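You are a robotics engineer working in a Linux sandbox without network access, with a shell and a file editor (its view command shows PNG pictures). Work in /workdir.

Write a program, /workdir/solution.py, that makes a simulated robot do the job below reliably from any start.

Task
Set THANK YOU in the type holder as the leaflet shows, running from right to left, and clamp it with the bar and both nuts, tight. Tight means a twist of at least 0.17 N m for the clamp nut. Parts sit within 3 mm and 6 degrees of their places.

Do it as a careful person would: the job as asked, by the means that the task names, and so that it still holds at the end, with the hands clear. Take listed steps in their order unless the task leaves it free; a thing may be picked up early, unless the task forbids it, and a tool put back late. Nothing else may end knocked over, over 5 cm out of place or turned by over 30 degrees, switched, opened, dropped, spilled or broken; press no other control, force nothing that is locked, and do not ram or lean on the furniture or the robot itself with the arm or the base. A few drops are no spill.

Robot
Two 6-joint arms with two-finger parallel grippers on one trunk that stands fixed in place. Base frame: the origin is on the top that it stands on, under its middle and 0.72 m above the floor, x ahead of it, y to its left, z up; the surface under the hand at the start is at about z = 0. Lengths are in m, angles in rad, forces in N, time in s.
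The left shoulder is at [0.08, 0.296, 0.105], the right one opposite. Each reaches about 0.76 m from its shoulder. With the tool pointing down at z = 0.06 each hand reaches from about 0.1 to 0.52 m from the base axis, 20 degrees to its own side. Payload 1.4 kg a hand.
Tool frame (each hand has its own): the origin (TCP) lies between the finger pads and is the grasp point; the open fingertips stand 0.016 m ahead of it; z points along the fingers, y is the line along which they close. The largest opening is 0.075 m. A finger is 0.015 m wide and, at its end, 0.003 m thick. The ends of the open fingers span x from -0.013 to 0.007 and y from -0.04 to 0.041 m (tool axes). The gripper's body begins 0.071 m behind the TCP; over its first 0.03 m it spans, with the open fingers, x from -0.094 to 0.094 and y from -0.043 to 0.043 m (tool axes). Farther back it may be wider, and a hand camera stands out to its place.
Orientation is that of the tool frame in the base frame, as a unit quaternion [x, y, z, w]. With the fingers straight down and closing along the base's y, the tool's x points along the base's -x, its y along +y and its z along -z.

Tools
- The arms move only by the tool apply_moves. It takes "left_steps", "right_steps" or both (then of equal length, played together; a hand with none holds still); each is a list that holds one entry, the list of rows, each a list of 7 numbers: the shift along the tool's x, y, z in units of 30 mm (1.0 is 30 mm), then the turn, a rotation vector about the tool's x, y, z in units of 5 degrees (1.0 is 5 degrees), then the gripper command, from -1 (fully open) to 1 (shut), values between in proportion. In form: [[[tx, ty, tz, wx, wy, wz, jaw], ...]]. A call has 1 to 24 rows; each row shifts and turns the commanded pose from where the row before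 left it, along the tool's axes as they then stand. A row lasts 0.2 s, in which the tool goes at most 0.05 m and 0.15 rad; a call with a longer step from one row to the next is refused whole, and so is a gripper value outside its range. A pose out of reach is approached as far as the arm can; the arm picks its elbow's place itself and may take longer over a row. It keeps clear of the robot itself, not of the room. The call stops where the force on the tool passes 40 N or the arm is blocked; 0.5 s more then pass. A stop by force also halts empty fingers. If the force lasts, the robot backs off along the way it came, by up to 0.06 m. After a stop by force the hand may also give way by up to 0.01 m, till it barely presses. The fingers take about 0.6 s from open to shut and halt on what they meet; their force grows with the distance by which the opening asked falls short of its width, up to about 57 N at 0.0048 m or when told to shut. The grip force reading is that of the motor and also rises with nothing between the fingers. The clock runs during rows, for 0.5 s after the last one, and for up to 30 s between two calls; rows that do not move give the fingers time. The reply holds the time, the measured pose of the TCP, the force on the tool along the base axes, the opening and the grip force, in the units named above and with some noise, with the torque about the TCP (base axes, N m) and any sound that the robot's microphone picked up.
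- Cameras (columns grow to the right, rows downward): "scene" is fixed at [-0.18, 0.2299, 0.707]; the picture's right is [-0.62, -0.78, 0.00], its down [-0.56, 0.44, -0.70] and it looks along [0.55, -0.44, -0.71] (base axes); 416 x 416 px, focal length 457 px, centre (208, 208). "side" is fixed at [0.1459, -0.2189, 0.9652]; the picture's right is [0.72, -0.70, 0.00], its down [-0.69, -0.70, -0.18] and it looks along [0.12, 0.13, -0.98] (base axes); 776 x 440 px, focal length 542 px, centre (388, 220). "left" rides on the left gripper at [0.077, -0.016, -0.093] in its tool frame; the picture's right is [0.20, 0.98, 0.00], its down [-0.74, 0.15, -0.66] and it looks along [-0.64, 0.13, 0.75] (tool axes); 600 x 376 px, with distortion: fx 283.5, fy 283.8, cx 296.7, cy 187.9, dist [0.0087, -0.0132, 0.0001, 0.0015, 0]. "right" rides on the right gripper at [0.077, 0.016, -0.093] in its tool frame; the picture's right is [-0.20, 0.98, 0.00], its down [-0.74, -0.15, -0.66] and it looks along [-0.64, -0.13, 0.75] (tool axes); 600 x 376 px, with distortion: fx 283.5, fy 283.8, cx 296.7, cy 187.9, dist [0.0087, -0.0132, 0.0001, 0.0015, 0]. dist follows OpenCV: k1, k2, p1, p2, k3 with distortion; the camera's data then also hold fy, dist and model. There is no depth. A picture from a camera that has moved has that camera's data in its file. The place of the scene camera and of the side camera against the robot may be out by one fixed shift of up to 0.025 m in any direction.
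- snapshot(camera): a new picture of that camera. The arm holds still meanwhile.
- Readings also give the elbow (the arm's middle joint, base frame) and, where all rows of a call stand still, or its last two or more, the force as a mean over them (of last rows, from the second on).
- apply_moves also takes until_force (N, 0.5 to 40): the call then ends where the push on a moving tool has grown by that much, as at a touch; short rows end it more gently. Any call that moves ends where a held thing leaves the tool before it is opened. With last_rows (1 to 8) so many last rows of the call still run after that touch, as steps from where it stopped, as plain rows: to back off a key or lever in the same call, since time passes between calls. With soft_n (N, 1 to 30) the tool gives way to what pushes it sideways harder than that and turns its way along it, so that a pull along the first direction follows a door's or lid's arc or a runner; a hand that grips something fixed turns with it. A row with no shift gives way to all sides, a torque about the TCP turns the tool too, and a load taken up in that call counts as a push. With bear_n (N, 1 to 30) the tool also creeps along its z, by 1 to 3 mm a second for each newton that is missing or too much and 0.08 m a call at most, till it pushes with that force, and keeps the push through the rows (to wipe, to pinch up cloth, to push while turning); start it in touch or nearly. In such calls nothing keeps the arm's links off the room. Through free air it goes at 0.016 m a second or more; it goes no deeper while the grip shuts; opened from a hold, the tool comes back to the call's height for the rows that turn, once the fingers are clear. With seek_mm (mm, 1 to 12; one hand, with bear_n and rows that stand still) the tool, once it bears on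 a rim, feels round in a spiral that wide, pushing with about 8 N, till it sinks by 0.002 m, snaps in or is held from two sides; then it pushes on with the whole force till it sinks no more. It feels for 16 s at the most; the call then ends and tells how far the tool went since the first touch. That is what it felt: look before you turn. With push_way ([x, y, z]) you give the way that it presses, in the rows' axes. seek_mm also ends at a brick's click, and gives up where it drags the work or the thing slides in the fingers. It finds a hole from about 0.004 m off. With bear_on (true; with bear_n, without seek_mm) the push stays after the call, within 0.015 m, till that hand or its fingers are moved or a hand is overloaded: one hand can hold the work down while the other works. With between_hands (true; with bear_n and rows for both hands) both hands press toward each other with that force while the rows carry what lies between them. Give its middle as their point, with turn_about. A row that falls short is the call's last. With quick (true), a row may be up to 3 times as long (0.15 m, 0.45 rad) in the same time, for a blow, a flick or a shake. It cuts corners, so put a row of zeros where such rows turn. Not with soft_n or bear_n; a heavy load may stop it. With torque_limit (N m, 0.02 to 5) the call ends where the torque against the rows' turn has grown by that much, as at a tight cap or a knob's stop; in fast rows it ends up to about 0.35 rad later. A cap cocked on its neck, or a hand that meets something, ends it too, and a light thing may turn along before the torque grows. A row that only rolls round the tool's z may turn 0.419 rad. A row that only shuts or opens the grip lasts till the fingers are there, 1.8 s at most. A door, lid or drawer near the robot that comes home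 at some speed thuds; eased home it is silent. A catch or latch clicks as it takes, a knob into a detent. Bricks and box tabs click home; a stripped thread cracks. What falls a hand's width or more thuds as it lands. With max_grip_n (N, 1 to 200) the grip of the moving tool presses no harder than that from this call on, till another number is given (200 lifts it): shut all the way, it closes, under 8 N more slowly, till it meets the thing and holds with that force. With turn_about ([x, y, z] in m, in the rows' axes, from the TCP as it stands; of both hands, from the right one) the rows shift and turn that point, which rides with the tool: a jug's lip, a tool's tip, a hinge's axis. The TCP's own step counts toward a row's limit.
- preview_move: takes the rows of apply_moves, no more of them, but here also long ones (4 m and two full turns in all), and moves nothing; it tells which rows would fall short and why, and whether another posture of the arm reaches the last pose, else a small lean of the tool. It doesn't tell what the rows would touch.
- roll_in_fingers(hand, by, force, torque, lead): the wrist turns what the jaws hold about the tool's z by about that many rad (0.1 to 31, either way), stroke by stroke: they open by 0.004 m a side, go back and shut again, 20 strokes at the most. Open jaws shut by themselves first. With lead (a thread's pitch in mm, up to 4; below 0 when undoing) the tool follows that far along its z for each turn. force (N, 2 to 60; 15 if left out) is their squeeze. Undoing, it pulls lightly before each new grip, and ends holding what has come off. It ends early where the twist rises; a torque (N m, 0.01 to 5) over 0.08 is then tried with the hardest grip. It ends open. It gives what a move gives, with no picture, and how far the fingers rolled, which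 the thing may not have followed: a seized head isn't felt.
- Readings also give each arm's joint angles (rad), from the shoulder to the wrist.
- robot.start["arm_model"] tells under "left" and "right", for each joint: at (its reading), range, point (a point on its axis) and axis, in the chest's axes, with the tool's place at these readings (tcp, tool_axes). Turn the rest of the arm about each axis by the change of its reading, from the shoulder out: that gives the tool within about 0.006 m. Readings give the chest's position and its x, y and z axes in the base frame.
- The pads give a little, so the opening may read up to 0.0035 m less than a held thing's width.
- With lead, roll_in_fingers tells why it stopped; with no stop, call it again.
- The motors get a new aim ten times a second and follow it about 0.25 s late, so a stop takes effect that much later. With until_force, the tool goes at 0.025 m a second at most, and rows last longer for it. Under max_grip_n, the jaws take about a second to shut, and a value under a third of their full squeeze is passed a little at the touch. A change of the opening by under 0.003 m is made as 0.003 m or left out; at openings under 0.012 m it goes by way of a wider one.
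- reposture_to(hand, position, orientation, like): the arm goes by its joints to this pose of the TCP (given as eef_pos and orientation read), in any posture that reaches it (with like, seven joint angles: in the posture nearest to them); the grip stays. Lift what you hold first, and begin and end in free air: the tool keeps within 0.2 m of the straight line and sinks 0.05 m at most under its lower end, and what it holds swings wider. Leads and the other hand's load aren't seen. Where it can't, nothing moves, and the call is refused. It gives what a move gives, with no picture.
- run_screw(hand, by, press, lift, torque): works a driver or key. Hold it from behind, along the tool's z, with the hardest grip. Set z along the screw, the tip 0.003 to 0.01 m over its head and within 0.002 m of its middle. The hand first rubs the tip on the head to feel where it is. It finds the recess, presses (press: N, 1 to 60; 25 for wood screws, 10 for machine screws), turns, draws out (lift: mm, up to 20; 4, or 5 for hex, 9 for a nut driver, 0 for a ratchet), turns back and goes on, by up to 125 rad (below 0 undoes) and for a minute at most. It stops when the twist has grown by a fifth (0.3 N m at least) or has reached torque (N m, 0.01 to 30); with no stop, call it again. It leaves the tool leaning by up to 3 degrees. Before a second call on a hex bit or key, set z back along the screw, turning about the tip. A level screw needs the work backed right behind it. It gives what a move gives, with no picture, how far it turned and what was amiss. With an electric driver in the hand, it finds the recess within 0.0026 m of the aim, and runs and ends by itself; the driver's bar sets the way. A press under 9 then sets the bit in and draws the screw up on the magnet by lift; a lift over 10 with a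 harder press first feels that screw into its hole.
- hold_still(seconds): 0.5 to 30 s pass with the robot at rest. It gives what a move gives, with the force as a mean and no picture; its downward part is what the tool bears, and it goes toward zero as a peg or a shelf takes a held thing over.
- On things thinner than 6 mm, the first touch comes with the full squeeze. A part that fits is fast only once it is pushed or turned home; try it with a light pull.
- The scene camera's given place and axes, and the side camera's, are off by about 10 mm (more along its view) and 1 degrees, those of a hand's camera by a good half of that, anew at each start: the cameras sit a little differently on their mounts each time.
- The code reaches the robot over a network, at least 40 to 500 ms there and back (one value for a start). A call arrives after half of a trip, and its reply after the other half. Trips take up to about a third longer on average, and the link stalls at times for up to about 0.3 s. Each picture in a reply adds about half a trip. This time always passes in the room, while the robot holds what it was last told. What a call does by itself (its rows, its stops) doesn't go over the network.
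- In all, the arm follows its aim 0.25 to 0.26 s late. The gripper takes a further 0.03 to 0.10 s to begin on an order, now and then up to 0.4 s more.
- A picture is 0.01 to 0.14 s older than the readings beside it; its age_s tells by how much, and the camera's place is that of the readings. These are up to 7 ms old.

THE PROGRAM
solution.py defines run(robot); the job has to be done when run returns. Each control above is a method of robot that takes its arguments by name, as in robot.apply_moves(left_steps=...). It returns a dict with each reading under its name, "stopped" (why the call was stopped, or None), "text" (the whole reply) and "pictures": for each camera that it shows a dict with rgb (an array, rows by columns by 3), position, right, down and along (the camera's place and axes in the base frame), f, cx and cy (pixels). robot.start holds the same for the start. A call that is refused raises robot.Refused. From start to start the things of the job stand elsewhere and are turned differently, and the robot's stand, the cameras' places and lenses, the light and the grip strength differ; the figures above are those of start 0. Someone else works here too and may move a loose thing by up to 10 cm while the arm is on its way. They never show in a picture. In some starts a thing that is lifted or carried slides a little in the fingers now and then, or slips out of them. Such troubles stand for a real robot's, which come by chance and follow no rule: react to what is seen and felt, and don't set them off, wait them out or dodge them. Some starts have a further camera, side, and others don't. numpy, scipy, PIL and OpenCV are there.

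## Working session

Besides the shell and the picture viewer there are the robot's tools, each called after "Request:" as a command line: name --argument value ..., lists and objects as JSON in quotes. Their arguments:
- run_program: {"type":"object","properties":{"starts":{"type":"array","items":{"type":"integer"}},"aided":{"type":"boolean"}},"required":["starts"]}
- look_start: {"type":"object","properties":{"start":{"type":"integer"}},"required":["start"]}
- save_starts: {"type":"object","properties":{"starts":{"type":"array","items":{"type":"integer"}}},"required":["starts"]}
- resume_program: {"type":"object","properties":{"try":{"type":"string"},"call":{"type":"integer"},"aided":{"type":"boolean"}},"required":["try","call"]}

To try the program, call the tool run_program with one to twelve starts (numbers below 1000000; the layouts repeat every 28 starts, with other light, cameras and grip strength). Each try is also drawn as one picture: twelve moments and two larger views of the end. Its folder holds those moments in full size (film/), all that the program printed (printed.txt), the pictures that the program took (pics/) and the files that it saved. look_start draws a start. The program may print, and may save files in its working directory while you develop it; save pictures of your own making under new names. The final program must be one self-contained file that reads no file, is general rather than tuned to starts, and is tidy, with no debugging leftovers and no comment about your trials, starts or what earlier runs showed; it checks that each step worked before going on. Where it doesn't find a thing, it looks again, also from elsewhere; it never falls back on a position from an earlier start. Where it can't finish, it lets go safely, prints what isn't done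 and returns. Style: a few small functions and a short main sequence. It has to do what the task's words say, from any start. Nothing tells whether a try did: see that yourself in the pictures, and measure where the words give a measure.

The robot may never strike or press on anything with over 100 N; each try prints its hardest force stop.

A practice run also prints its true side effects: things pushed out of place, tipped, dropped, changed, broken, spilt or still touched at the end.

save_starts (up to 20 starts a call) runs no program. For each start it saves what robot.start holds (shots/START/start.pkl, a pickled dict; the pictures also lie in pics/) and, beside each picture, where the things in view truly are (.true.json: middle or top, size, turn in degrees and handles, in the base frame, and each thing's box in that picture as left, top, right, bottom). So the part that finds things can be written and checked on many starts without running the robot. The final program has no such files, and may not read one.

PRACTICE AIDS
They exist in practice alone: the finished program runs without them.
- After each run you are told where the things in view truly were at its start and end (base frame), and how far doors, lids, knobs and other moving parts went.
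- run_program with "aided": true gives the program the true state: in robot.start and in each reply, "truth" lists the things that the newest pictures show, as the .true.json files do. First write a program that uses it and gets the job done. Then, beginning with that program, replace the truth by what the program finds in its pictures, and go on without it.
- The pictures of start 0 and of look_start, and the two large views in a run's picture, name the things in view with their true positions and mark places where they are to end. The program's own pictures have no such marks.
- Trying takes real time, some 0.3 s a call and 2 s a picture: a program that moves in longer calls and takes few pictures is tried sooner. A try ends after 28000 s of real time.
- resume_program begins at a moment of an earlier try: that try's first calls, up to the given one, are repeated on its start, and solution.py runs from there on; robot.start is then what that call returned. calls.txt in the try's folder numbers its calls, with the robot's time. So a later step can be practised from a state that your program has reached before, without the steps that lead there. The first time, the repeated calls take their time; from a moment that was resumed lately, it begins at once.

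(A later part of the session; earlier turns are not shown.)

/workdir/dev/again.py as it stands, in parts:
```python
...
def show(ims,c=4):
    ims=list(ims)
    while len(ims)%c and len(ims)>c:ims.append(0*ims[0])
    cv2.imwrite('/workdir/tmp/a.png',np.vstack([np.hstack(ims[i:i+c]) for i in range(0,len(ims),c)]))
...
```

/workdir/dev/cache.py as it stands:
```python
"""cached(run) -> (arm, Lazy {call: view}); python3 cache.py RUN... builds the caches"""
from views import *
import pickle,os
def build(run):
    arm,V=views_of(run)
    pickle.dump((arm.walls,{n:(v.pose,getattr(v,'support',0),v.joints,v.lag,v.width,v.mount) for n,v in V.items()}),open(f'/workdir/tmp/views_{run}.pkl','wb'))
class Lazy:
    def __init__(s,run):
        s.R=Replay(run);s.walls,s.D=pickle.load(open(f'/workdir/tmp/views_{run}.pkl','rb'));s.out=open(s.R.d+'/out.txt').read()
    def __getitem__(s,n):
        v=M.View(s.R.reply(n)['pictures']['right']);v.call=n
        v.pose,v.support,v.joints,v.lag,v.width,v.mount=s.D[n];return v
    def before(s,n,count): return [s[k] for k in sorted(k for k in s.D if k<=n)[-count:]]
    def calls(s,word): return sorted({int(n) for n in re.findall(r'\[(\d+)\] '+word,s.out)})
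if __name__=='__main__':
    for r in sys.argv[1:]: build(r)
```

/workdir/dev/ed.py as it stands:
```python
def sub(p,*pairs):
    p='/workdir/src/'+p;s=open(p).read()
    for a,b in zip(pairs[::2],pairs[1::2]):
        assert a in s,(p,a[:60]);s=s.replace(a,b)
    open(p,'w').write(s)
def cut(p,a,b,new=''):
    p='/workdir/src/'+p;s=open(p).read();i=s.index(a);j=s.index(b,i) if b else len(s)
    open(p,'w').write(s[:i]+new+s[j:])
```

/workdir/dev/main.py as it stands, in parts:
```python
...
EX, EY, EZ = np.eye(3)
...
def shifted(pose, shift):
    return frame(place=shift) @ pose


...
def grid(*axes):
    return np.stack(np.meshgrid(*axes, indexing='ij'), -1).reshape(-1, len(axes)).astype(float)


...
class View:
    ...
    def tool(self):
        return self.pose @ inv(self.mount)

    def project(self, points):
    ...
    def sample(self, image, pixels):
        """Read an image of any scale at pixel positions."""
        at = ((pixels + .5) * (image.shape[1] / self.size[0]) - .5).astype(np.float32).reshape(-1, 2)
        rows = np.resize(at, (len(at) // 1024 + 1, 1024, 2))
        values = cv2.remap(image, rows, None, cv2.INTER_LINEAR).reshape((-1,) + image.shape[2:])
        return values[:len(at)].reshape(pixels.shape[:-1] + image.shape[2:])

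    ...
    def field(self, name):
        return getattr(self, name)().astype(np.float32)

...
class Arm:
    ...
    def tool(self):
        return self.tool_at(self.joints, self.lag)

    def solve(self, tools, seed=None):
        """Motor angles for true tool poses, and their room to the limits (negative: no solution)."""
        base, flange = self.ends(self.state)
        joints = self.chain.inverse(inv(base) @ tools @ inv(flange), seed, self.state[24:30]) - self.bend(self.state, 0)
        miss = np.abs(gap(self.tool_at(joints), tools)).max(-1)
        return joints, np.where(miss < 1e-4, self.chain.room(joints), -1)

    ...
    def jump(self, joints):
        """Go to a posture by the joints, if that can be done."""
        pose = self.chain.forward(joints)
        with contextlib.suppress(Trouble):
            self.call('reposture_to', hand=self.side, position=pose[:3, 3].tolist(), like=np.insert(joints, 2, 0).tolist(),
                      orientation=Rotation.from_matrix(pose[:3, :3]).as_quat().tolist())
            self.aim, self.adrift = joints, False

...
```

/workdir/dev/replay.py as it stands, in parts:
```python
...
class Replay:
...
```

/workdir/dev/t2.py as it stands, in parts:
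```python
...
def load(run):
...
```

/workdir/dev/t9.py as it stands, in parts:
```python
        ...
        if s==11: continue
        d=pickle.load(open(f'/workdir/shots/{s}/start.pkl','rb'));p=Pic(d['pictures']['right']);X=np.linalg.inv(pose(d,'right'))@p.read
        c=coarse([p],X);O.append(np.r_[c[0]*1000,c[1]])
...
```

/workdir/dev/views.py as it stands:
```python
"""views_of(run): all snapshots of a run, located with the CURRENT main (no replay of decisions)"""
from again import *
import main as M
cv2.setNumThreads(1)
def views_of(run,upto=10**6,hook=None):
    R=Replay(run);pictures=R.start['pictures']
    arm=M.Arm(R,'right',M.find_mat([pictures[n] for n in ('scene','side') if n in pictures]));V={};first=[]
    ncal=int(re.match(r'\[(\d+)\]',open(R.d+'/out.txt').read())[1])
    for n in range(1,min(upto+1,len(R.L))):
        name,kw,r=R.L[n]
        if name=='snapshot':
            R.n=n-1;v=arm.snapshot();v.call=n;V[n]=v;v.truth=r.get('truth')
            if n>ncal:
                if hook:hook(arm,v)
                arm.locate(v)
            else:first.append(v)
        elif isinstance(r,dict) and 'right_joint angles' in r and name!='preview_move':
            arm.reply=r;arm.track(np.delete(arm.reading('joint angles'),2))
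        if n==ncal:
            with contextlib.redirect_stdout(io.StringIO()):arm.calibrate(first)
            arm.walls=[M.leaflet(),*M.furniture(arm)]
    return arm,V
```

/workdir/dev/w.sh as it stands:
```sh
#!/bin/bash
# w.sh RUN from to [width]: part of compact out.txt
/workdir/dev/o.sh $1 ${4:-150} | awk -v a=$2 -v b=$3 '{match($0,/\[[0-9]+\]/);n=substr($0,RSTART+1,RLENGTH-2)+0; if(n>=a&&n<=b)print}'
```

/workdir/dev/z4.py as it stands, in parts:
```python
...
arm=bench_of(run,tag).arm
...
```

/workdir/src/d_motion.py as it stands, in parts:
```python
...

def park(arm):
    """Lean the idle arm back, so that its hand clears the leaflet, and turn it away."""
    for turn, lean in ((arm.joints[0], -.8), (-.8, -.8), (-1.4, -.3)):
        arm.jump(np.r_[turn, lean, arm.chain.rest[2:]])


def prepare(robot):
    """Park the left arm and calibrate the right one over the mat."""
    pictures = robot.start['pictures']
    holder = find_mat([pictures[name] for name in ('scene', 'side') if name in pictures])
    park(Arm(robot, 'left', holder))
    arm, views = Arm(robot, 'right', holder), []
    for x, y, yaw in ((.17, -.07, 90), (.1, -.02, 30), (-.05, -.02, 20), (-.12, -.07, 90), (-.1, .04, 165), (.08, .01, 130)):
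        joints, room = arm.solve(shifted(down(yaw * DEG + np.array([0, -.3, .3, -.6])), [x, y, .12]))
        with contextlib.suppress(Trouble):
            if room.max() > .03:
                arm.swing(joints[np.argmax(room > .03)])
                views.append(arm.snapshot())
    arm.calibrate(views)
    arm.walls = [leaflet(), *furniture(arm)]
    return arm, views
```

View /workdir/tmp/a.png

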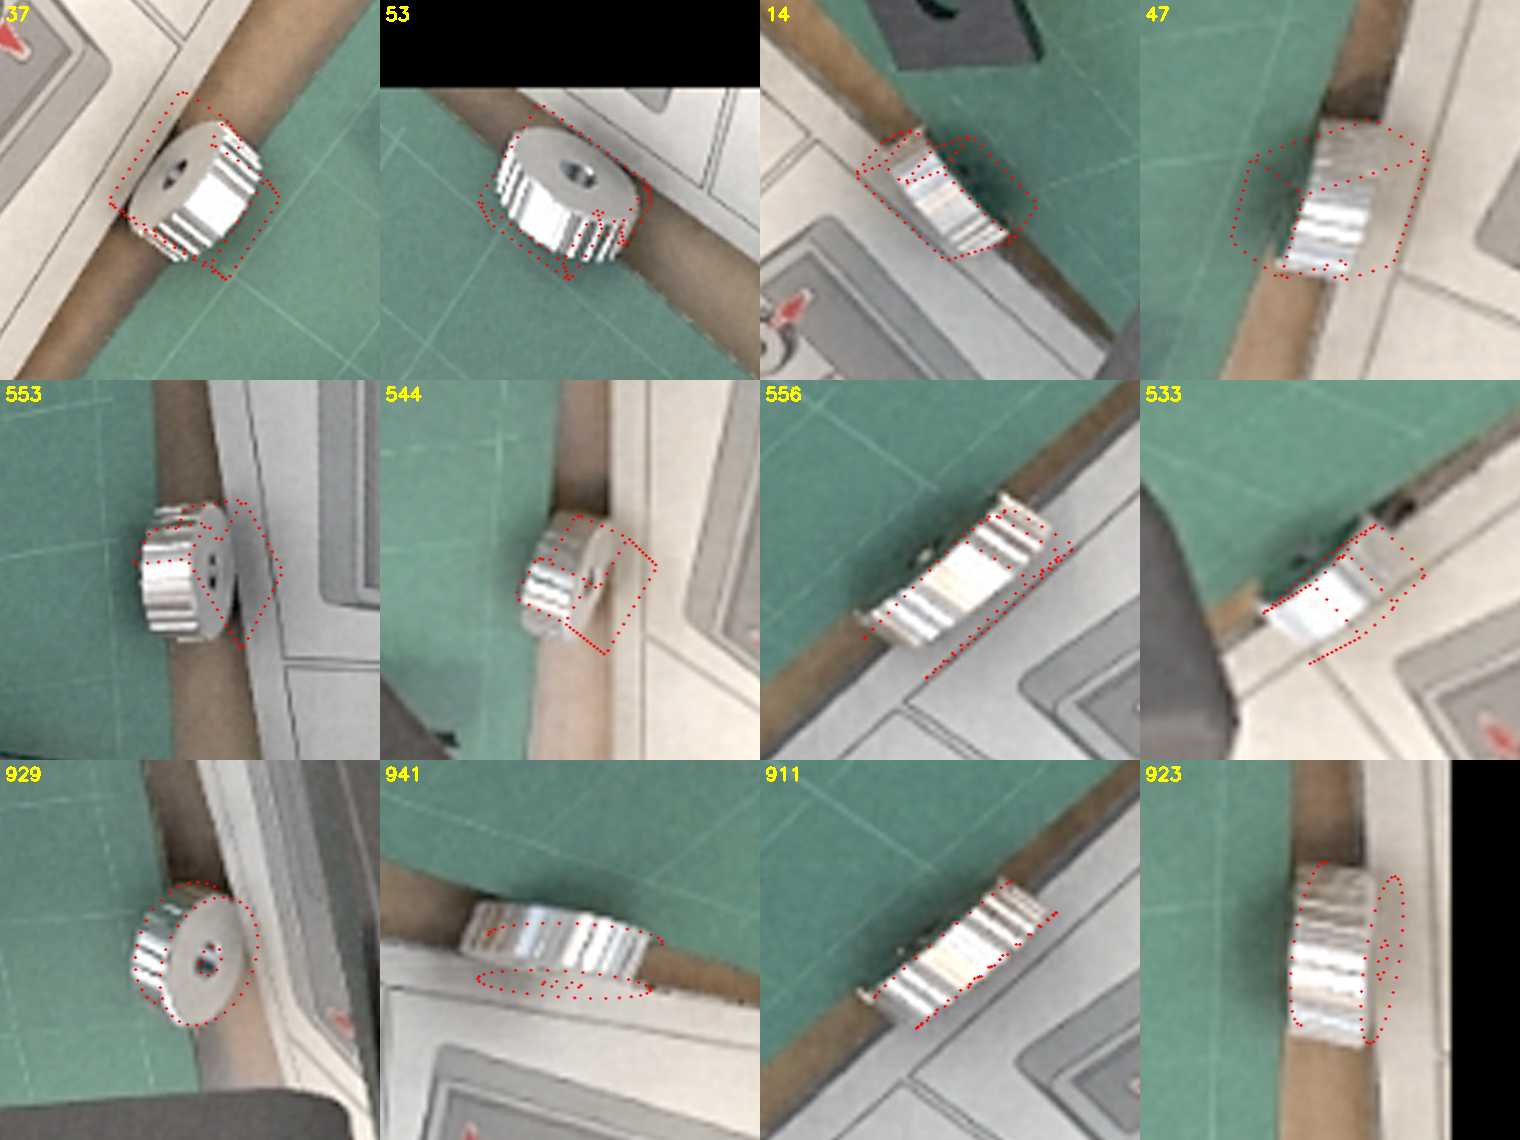

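```bash
cd /workdir/dev; python3 truth.py | python3 -c "
import sys,re
for l in sys.stdin:
    print(l.split('B')[0],' '.join(re.findall(r'\S+T\d+\S*',l)))
"; cat > q2.py <<'E'
from cache import *
from main import *
ims=[]
for f in sorted(glob.glob('/workdir/tmp/views_*.pkl')):
    run=f.split('views_')[1][:-4];L=Lazy(run);views=L.before(L.calls('bars')[0],22)
    C=grid(np.arange(.26,.15,-.001),np.arange(-.35,.35,.001),[0])[:,[1,0,2]].reshape(-1,700,3)
    t=0;c=1e-9
    for v in views:
        p=v.project(C);w=v.sample(v.field('free'),p)/np.linalg.norm(C-v.eye,axis=2)**12;t=t+w[...,None]*v.sample(v.rgb,p);c=c+w
    im=(t/c[...,None])[...,::-1].astype(np.uint8).copy();im[51,::4]=(0,0,255);cv2.putText(im,run,(5,105),0,.5,(0,255,255),1)
    for x in L.walls[0].corners[[0,3],0]:pass
    ims.append(im)
show(ims,2)
E
OMP_NUM_THREADS=1 python3 q2.py
```

```text
0 [0.311, -0.113] -45.0  _(-239,181,14,T29,off) bar(60,135,-172,T5)
1 [0.311, -0.113] -45.0  _(-244,183,29,T21,off)
2 [0.29, -0.25] -90.0  _(282,99,-12,T90,off) y(295,-36,82,T90,off)
3 [0.311, -0.113] -45.0  _(-144,-99,74,T90,off) t(284,78,101,T25,off) y(294,-76,-103,T90,off)
4 [0.311, -0.113] -45.0  _(289,108,135,T90,off) bar(12,199,178,T138,off)
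5 [0.311, -0.113] -45.0  bar(13,136,23,T23) t(284,61,-180,T90,off)
6 [0.311, -0.184] -45.0  
7 [0.311, -0.113] -45.0  
8 [0.311, -0.113] -45.0  bar(9,172,-7,T17,off)
9 [0.311, -0.113] -45.0  _(-258,187,-176,T90,off)
10 [0.311, -0.113] -45.0  _(-132,-92,-16,T25,off) nut(191,174,37,T35,off)
12 [0.311, -0.113] -45.0  _(-127,-97,29,T90,off) _(288,127,-33,T90,off) nut(146,175,120,T32,off)
13 [0.311, -0.184] -45.0  bar(-13,105,-17,T3) nut(-151,173,-28,T41,off) nut(168,175,-96,T32,off)
14 [0.346, -0.148] -45.0  _(-190,-101,-155,T90,off)
15 [0.276, -0.219] -45.0  t(286,31,-95,T90,off)
16 [0.311, -0.113] -45.0  t(282,28,69,T32,off)
17 [0.295, -0.095] -45.0  
18 [0.311, -0.113] -45.0  
19 [0.311, -0.113] -45.0  bar(45,158,17,T13,off)
20 [0.311, -0.113] -45.0  _(-151,-91,-7,T27,off) bar(29,166,-15,T19,off)
21 [0.311, -0.113] -45.0  _(-117,-97,-116,T90,off) nut(198,177,78,T29,off)
22 [0.311, -0.113] -45.0  _(-218,-88,-17,T35,off) bar(-16,147,-12,T3)
23 [0.311, -0.113] -45.0  _(-141,-91,-154,T37,off)
24 [0.311, -0.113] -45.0  
25 [0.311, -0.101] -46.0  
26 [0.311, -0.113] -45.0  bar(16,177,0,T29,off) t(281,-8,79,T31,off)
27 [0.276, -0.219] -45.0  _(-179,-95,-102,T90,off) nut(-166,173,9,T41,off)
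28 [0.311, -0.113] -45.0  _(-239,181,14,T29,off) bar(60,135,-172,T5)
29 [0.311, -0.113] -45.0  _(-244,183,29,T21,off)
39 [0.311, -0.113] -45.0  bar(18,161,-10,T22,off)
```

View /workdir/tmp/a.png

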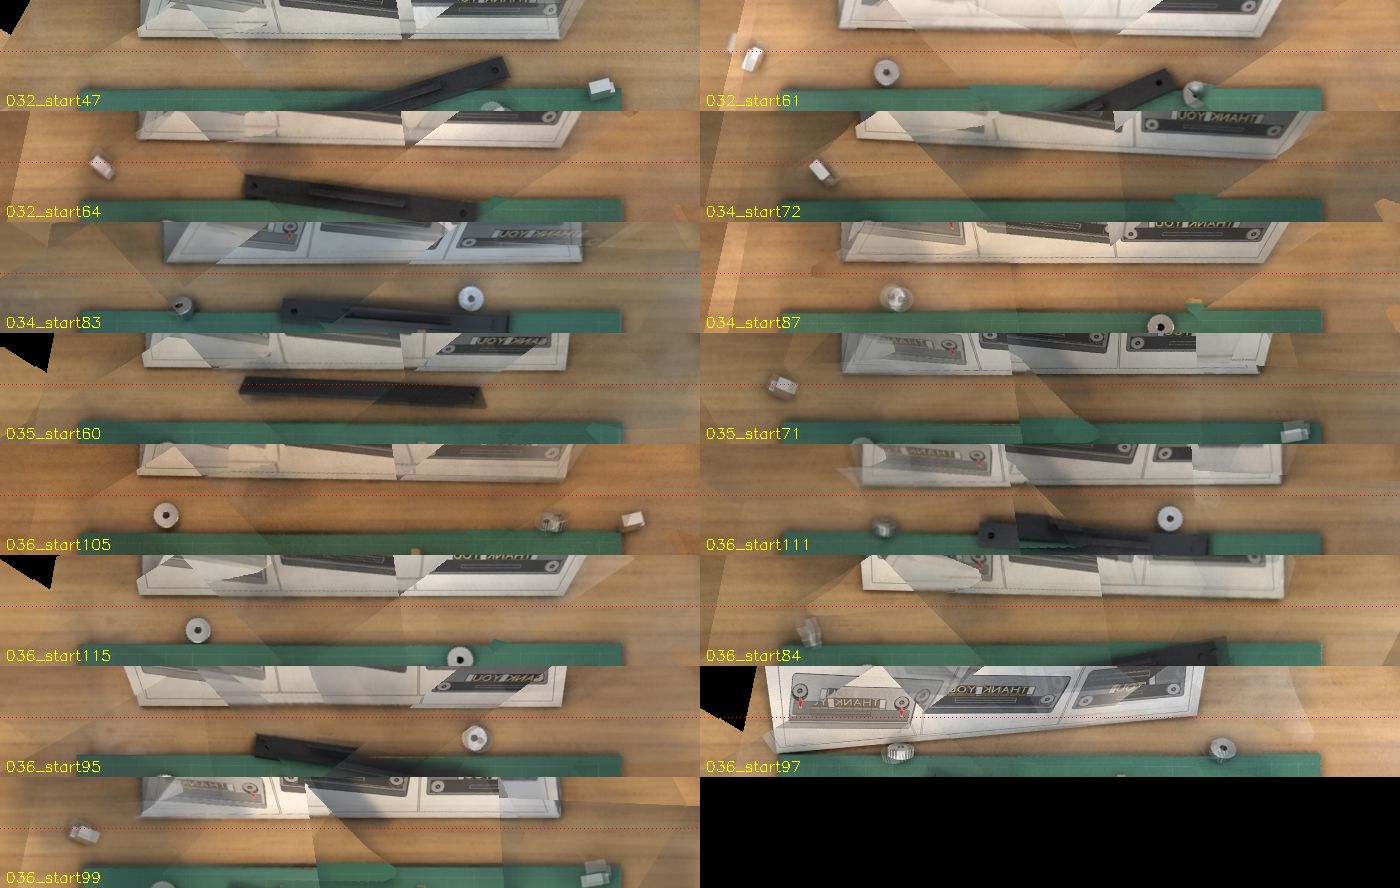

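```bash
cd /workdir; ls runs/036_start97/film | head -20; python3 - <<'E'
import cv2,glob,numpy as np
f=sorted(glob.glob('runs/036_start97/film/*'))
ims=[cv2.imread(p) for p in [*sorted(glob.glob('runs/036_start97/pics/000_s*.png')),*sorted(glob.glob('shots/13/pics/*scene.png')),f[0],f[1]]]
ims=[cv2.resize(i,None,fx=500/i.shape[0],fy=500/i.shape[0]) for i in ims]
a=np.hstack(ims[:-2]);b=np.hstack(ims[-2:]);w=max(a.shape[1],b.shape[1])
cv2.imwrite('tmp/a.png',np.vstack([np.pad(x,((0,0),(0,w-x.shape[1]),(0,0))) for x in (a,b)]))
E
```

```text
00_0s.png
01_52s.png
02_130s.png
03_213s.png
04_328s.png
05_509s.png
06_784s.png
07_972s.png
08_1206s.png
09_1489s.png
10_1858s.png
11_2229s.png
```

View /workdir/tmp/a.png

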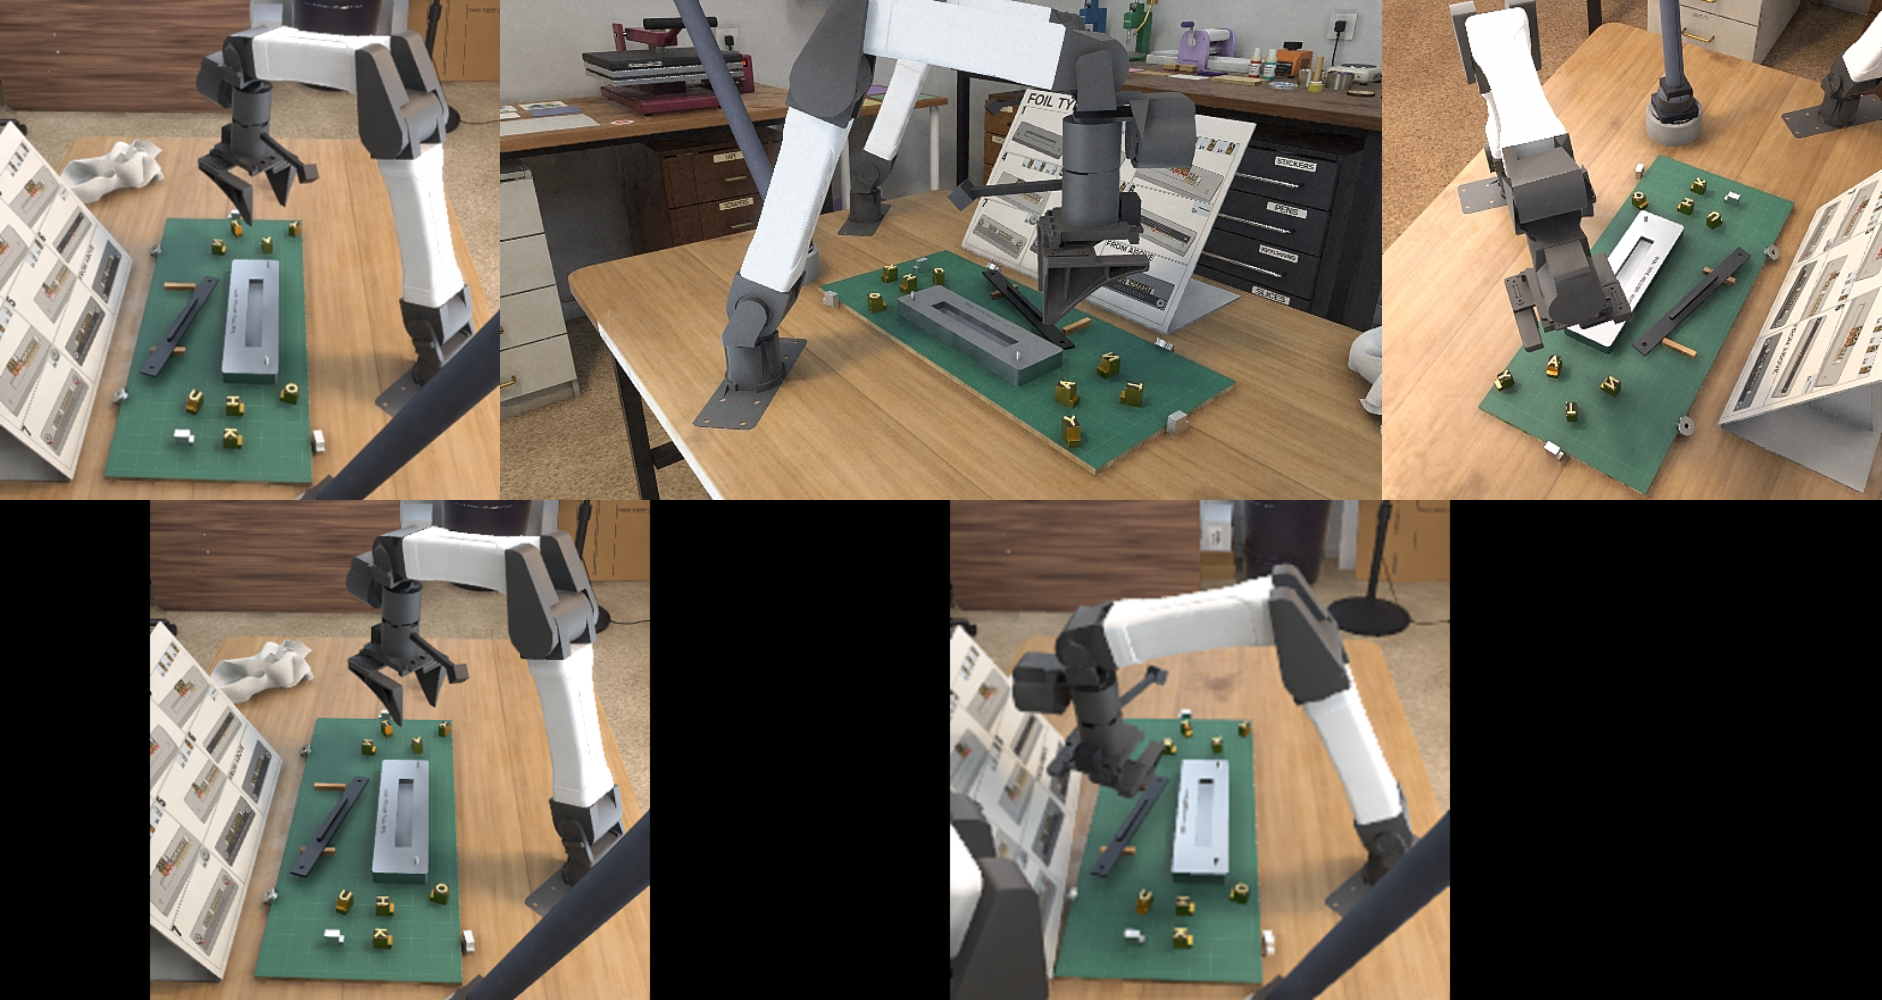

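```bash
cd /workdir/dev; head -8 ../runs/036_start97/calls.txt | cut -c1-250; cat > q3.py <<'E'
from cache import *
R=Replay('036_start97')
for n in range(0,4):
    r=R.L[n][2];print(n,R.L[n][0],r if isinstance(r,str) else {k:v for k,v in r.items() if k.startswith('left') or 'sound' in k or k=='stopped'})
ims=[]
for s in (13,6,8,15,17,2,25,14,27):
    st=pickle.load(open(f'/workdir/shots/{s}/start.pkl','rb'));im=st['pictures']['left']['rgb'][...,::-1].copy();cv2.putText(im,f'{s} {st["left_eef_pos"]}',(5,25),0,.7,(0,0,255),2);ims.append(im)
ims[-1]=R.start['pictures']['left']['rgb'][...,::-1].copy()
show(ims,3)
E
python3 q3.py
```

```text
1 2.0 s reposture_to
2 3.2 s reposture_to
3 4.4 s reposture_to
4 5.2 s reposture_to
5 7.8 s apply_moves
6 7.9 s snapshot
7 10.9 s apply_moves
8 11.0 s snapshot
0 start {'stopped': None, 'left_eef_pos': [0.398, 0.2972, 0.1225], 'left_orientation': [-0.01, 1.0, -0.008, 0.003], 'left_ft_force': [0.1, 0.2, 0.2], 'left_wrist_torque': [-0.02, 0.01, -0.01], 'left_gripper_width': 0.075, 'left_grip_force': 0.0, 'left_joint angles': [-0.002, 0.426, 0.0, 1.316, 1.395, 1.555, 0.017], 'left_elbow': [0.189, 0.3001, 0.3449]}
1 reposture_to {'stopped': None, 'left_eef_pos': [0.1715, 0.2982, 0.4162], 'left_orientation': [-0.009, 0.809, -0.009, 0.587], 'left_ft_force': [0.6, 3.3, -1.6], 'left_wrist_torque': [-0.01, -0.12, 0.09], 'left_gripper_width': 0.075, 'left_grip_force': 0.1, 'left_joint angles': [0.0, -0.801, 0.0, 1.307, 1.379, 1.566, 0.024], 'left_elbow': [-0.1099, 0.3001, 0.2889]}
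2 reposture_to {'stopped': None, 'left_eef_pos': [0.1395, 0.3707, 0.4154], 'left_orientation': [-0.3, 0.75, 0.211, 0.551], 'left_ft_force': [-1.6, -0.1, 1.2], 'left_wrist_torque': [0.08, -0.01, -0.11], 'left_gripper_width': 0.075, 'left_grip_force': 0.0, 'left_joint angles': [-0.785, -0.813, 0.0, 1.306, 1.389, 1.534, 0.003], 'left_elbow': [-0.061, 0.178, 0.286]}
3 reposture_to {'stopped': None, 'left_eef_pos': [0.1054, 0.5459, 0.3266], 'left_orientation': [-0.615, 0.706, 0.224, 0.272], 'left_ft_force': [1.5, 2.6, 3.7], 'left_wrist_torque': [0.02, 0.02, 0.12], 'left_gripper_width': 0.075, 'left_grip_force': 0.1, 'left_joint angles': [-1.388, -0.284, 0.0, 1.314, 1.393, 1.585, 0.044], 'left_elbow': [0.05, 0.2471, 0.3579]}
```

View /workdir/tmp/a.png

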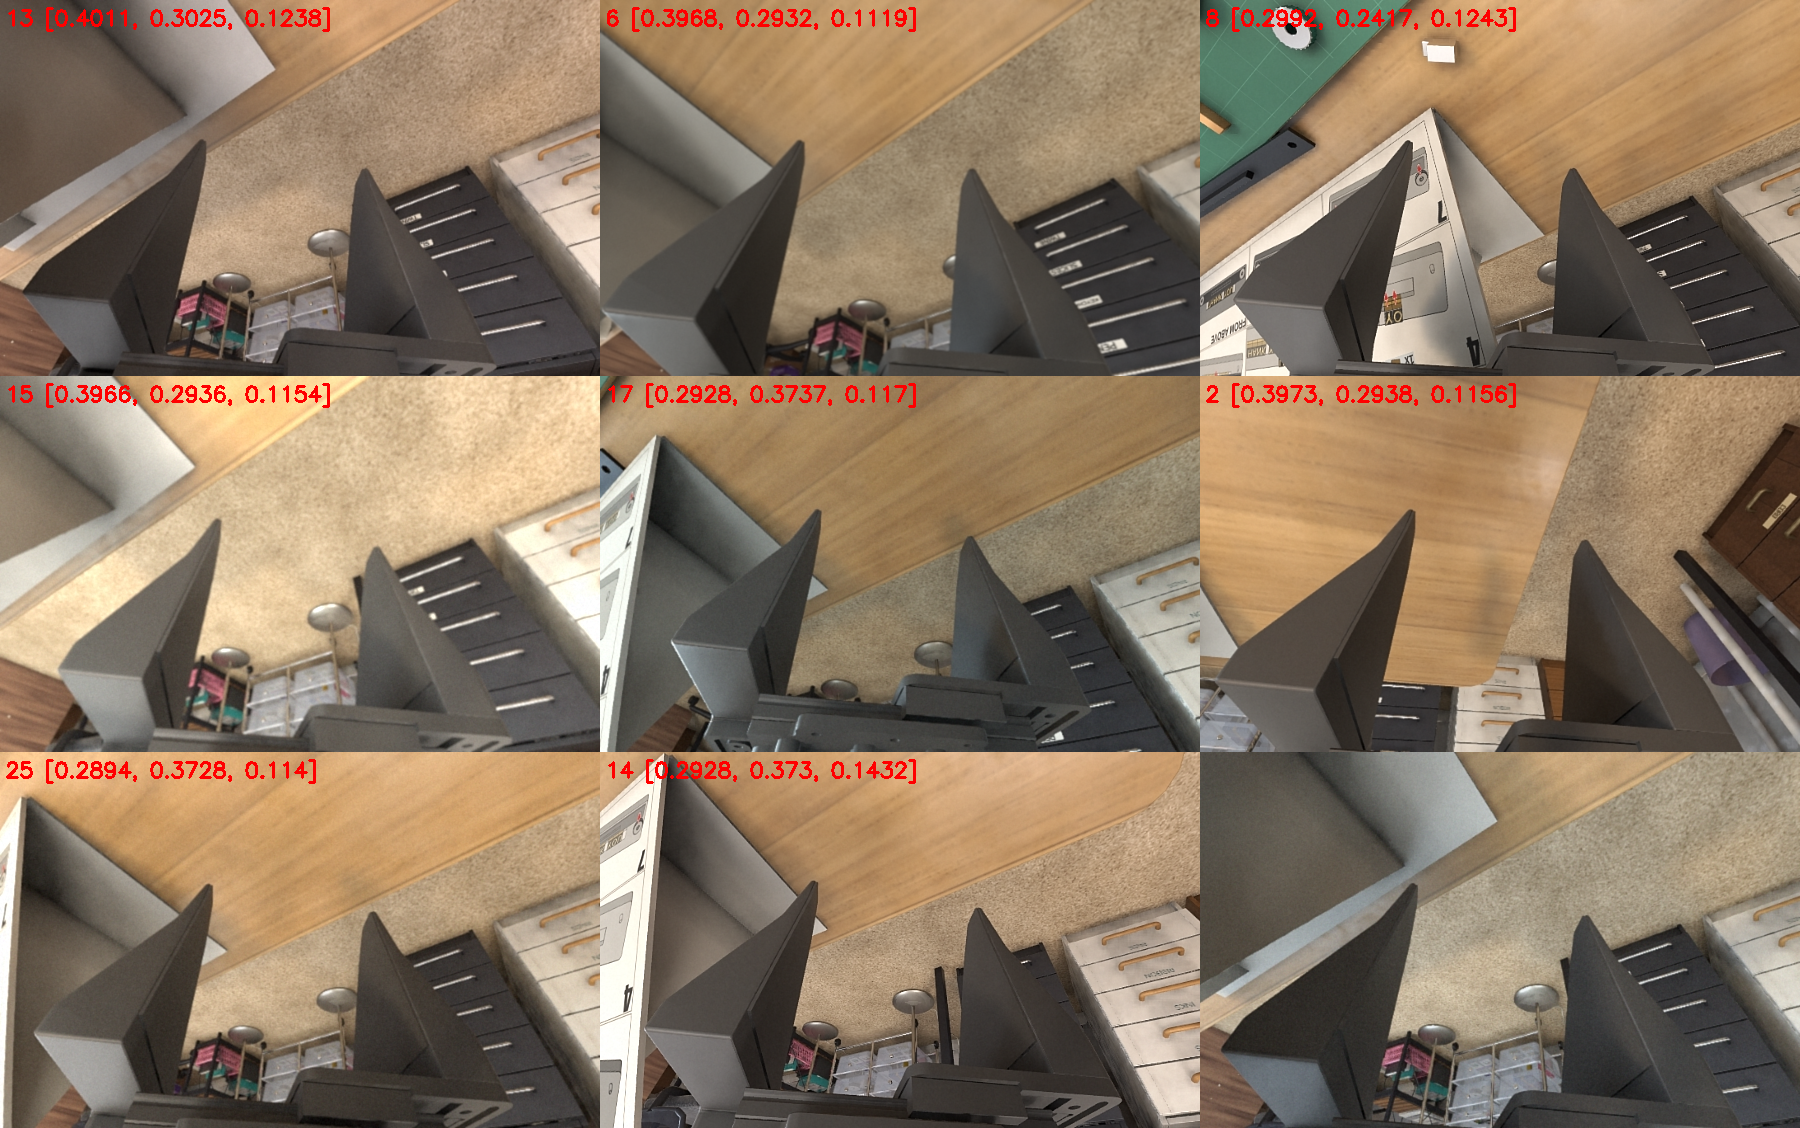

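```bash
cd /workdir/dev; python3 - <<'E'
from ed import *
cut('d_motion.py','def park(','def prepare','''def park(arm):
    """Draw the idle hand out sideways if it is behind the leaflet; then lean its arm back and turn it away."""
    x, y, _ = arm.tool[:3, 3]
    joints = arm.solve(shifted(arm.tool, min(0, -.43 - x) * (y > .3) * EX), arm.joints)[0]
    for turn, lean in (joints[:2], (joints[0], -.8), (-.8, -.8), (-1.4, -.3)):
        arm.jump(np.r_[turn, lean, joints[2:]])


''')
E
./w.sh 036_start99 590 1520 | grep -v -E 'step' | cut -c1-170; cat z4.py; ./w.sh 036_start111 68 160 | grep -v -E 'step|miss' | cut -c1-170;  ./w.sh 036_start111 1240 1377 | grep -v -E 'step|miss' | cut -c1-170
```

```text
[590] sight U [-0.    0.2  -0.03  0.03  0.02  1.28] 32 0.69 0.67
[590] CHECKPOINT 10 call 590 t 1139.9
[601] examine True spacer spacer [-104.53 -124.21   10.35] 0 89 0.78 3
[601] plan spacer 36 15.8 way 7 16 10.9 tool z [ 0.02 -0.26 -0.96] [ 3.04 -1.08 23.06]
[799] seat_type: there is no way to a pose
[811] examine True spacer spacer [-104.53 -124.28   10.45] 0 83 0.75 3
[811] plan spacer 36 22.9 way 11 16 17.7 tool z [-0.01 -0.55 -0.83] [ 6.    2.14 25.99]
[928] seat_type: right hand out of reach, approached as far as the arm can
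[941] examine True spacer spacer [-104.55 -124.23   10.36] 0 86 0.76 3
[941] plan spacer 36 29.4 way 11 16 24.2 tool z [-0.02 -0.55 -0.83] [ 6.   -2.86 25.99]
[1137] seat_type: there is no way to a pose
[1149] examine True spacer spacer [-104.58 -124.2    10.26] 0 82 0.75 3
[1149] plan spacer 36 39.4 way 11 16 34.2 tool z [-0.02 -0.55 -0.83] [ 6.   -2.86 25.99]
[1349] seat_type: there is no way to a pose
[1361] plan spacer 36 45.8 way 11 16 40.6 tool z [ 0.42 -0.36 -0.83] [ 6.    7.86 25.99]
[1511] seat_type: right hand out of reach, approached as far as the arm can
from again import *
import main as M
np.set_printoptions(suppress=True,linewidth=200,precision=2)
run,tag,a,b=sys.argv[1],sys.argv[2],int(sys.argv[3]),int(sys.argv[4])
arm=bench_of(run,tag).arm
R=Replay(run);print('base',M.carry(arm.ends(arm.state)[0],arm.chain.points)[0]*1000)
for n in range(a,b+1):
    name,kw,r=R.L[n]
    if name=='preview_move':print(n,(r['text'] if isinstance(r,dict) else r)[:330].replace('\n',' '))
    elif isinstance(r,dict) and 'right_joint angles' in r:
        arm.reply=r;arm.track(np.delete(arm.reading('joint angles'),2))
        print(n,name,arm.tool[:3,3]*1000,arm.tool[:3,2],arm.joints,{k:str(v)[:250] for k,v in r.items() if 'reach' in k},r['stopped'])
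[68] bars [(array([ 46.1 , 162.76,  14.06]), 503), (array([-136.31, -263.32,   15.32]), -90), (array([-408.11,   21.96,   22.11]), -50)]
[68] examine True None K [-219.92   17.42   19.3 ] 0 116 0.66 4
[68] examine True None H [-170.06   17.36   19.56] 0 119 0.66 4
[68] examine True None U [-144.66   88.84   19.06] 1 123 0.65 4
[68] examine True None A [170.09 -42.67  19.04] 0 116 0.66 4
[68] examine True None N [148.59  49.09  19.32] 0 113 0.63 4
[68] examine True None Y [220.14 -42.72  19.01] 0 102 0.66 4
[68] examine True None O [-170.    -42.65   19.17] 0 141 0.66 4
[68] examine True None T [234.15  33.7   18.99] 0 111 0.68 4
[68] examine True None nut [117.14 184.83   4.15] 0 67 0.73 4
[68] examine True None nut [-166.08  173.3    10.57] 38 43 0.63 4
[68] examine True None spacer [-220.11   77.59   18.14] 0 55 0.58 4
[68] examine True None spacer [-179.35  -95.16    4.86] 90 83 0.72 4
[68] examine True None spacer [263.1  116.04  18.37] 0 76 0.69 4
[68] CHECKPOINT 0 call 68 t 111.3
[82] plan spacer 144 17.8 way 0 2 1.4 tool z [-0.01 -0.01 -1.  ] [-16.4   2.5  20.5]
[84] seat_type: stopped in row 16 (right hand): the arm was blocked (arm near the robot's body); the commanded pose is now the measured one
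[97] examine True O O [-169.97  -42.57   18.89] 0 83 0.68 2
[97] examine True spacer spacer [-179.3   -94.93    4.89] 90 61 0.63 3
[97] plan spacer 144 26.6 way 0 16 9.6 tool z [-0.03  0.32 -0.95] [-15.81   2.5   21.71]
[116] seat_type: right hand out of reach, approached as far as the arm can
[129] examine True spacer spacer [262.95 116.26  18.24] 0 62 0.63 3
[129] plan spacer 0 1.3 way 0 2 0.4 tool z [ 0.19 -0.08 -0.98] [ 3.59  2.5  28.74]
[133] sight spacer [ 0.16 -0.44  0.03  0.27  0.18 -1.15] 27 0.76 0.58
[135] sight spacer [0.01 0.03 0.04 0.21 0.23 0.45] 29 0.77 0.65
[140] grasp 0 18.0 16.7
[141] hold spacer [ 0.23  0.28 -0.01 -0.16 -0.21  0.16] 16 16 0.75 0.0167 
[145] hold spacer [-0.11 -0.05 -0.    0.    0.01 -0.05] 17 17 0.76 0.0167 
[149] hold spacer [ 0.04 -0.08 -0.01  0.04  0.01 -0.04] 14 14 0.71 0.0167 
[160] sight spacer [-1.21 -0.14 -0.03  0.01  0.03 -1.22] 11 0.68 0.61
[160] CHECKPOINT 1 call 160 t 323.4
[1247] nut [-103.87  -21.93   38.58] 0.73
[1257] nut [-103.93  -21.91   37.8 ] 0.74
[1268] nut [-103.91  -21.91   37.25] 0.73
[1278] nut [-103.94  -21.96   36.33] 0.71
[1289] nut [-104.01  -21.92   35.63] 0.66
[1302] nut [-103.9   -21.92   35.24] 0.68
[1312] nut [-103.99  -21.85   34.45] 0.77
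[1324] nut [-103.95  -21.88   34.26] 0.66
[1333] clamp: stopped in row 3 (right hand): the held thing left the tool; the commanded pose is now the measured one
[1339] nut [-104.04  -21.74   32.77] 0.52
[1340] clamp: stopped in row 4 (right hand): the force on the tool passed its limit at 49 N (the readings are from after the stop); the commanded pose
[1345] nut [-103.98  -21.78   32.62] 0.57
[1347] nut [-104.02  -21.67   33.31] 0.65
[1358]  twist [-0.01  0.12  0.02] inf [-5.8 -5.3 -0.9] []
[1359]  twist [0.02 0.09 0.06] inf [-1.3  0.2 -2.1] []
[1360]  twist [0.07 0.1  0.07] inf [3.5 4.3 2.1] []
[1361]  twist [-0.03 -0.09  0.03] inf [2.8 4.1 0.7] []
[1362]  twist [-0.08 -0.02  0.07] inf [-0.1  1.6  3. ] []
[1363]  twist [-0.04 -0.09  0.09] inf [1.8 3.6 0.5] []
[1364]  twist [ 0.1  -0.03  0.07] inf [2.9 4.3 0.3] []
[1371]  twist [-0.03  0.11  0.38] 0.28 [-3.8 -2.5  0.6] []
[1377] THANK YOU is set and clamped.
```

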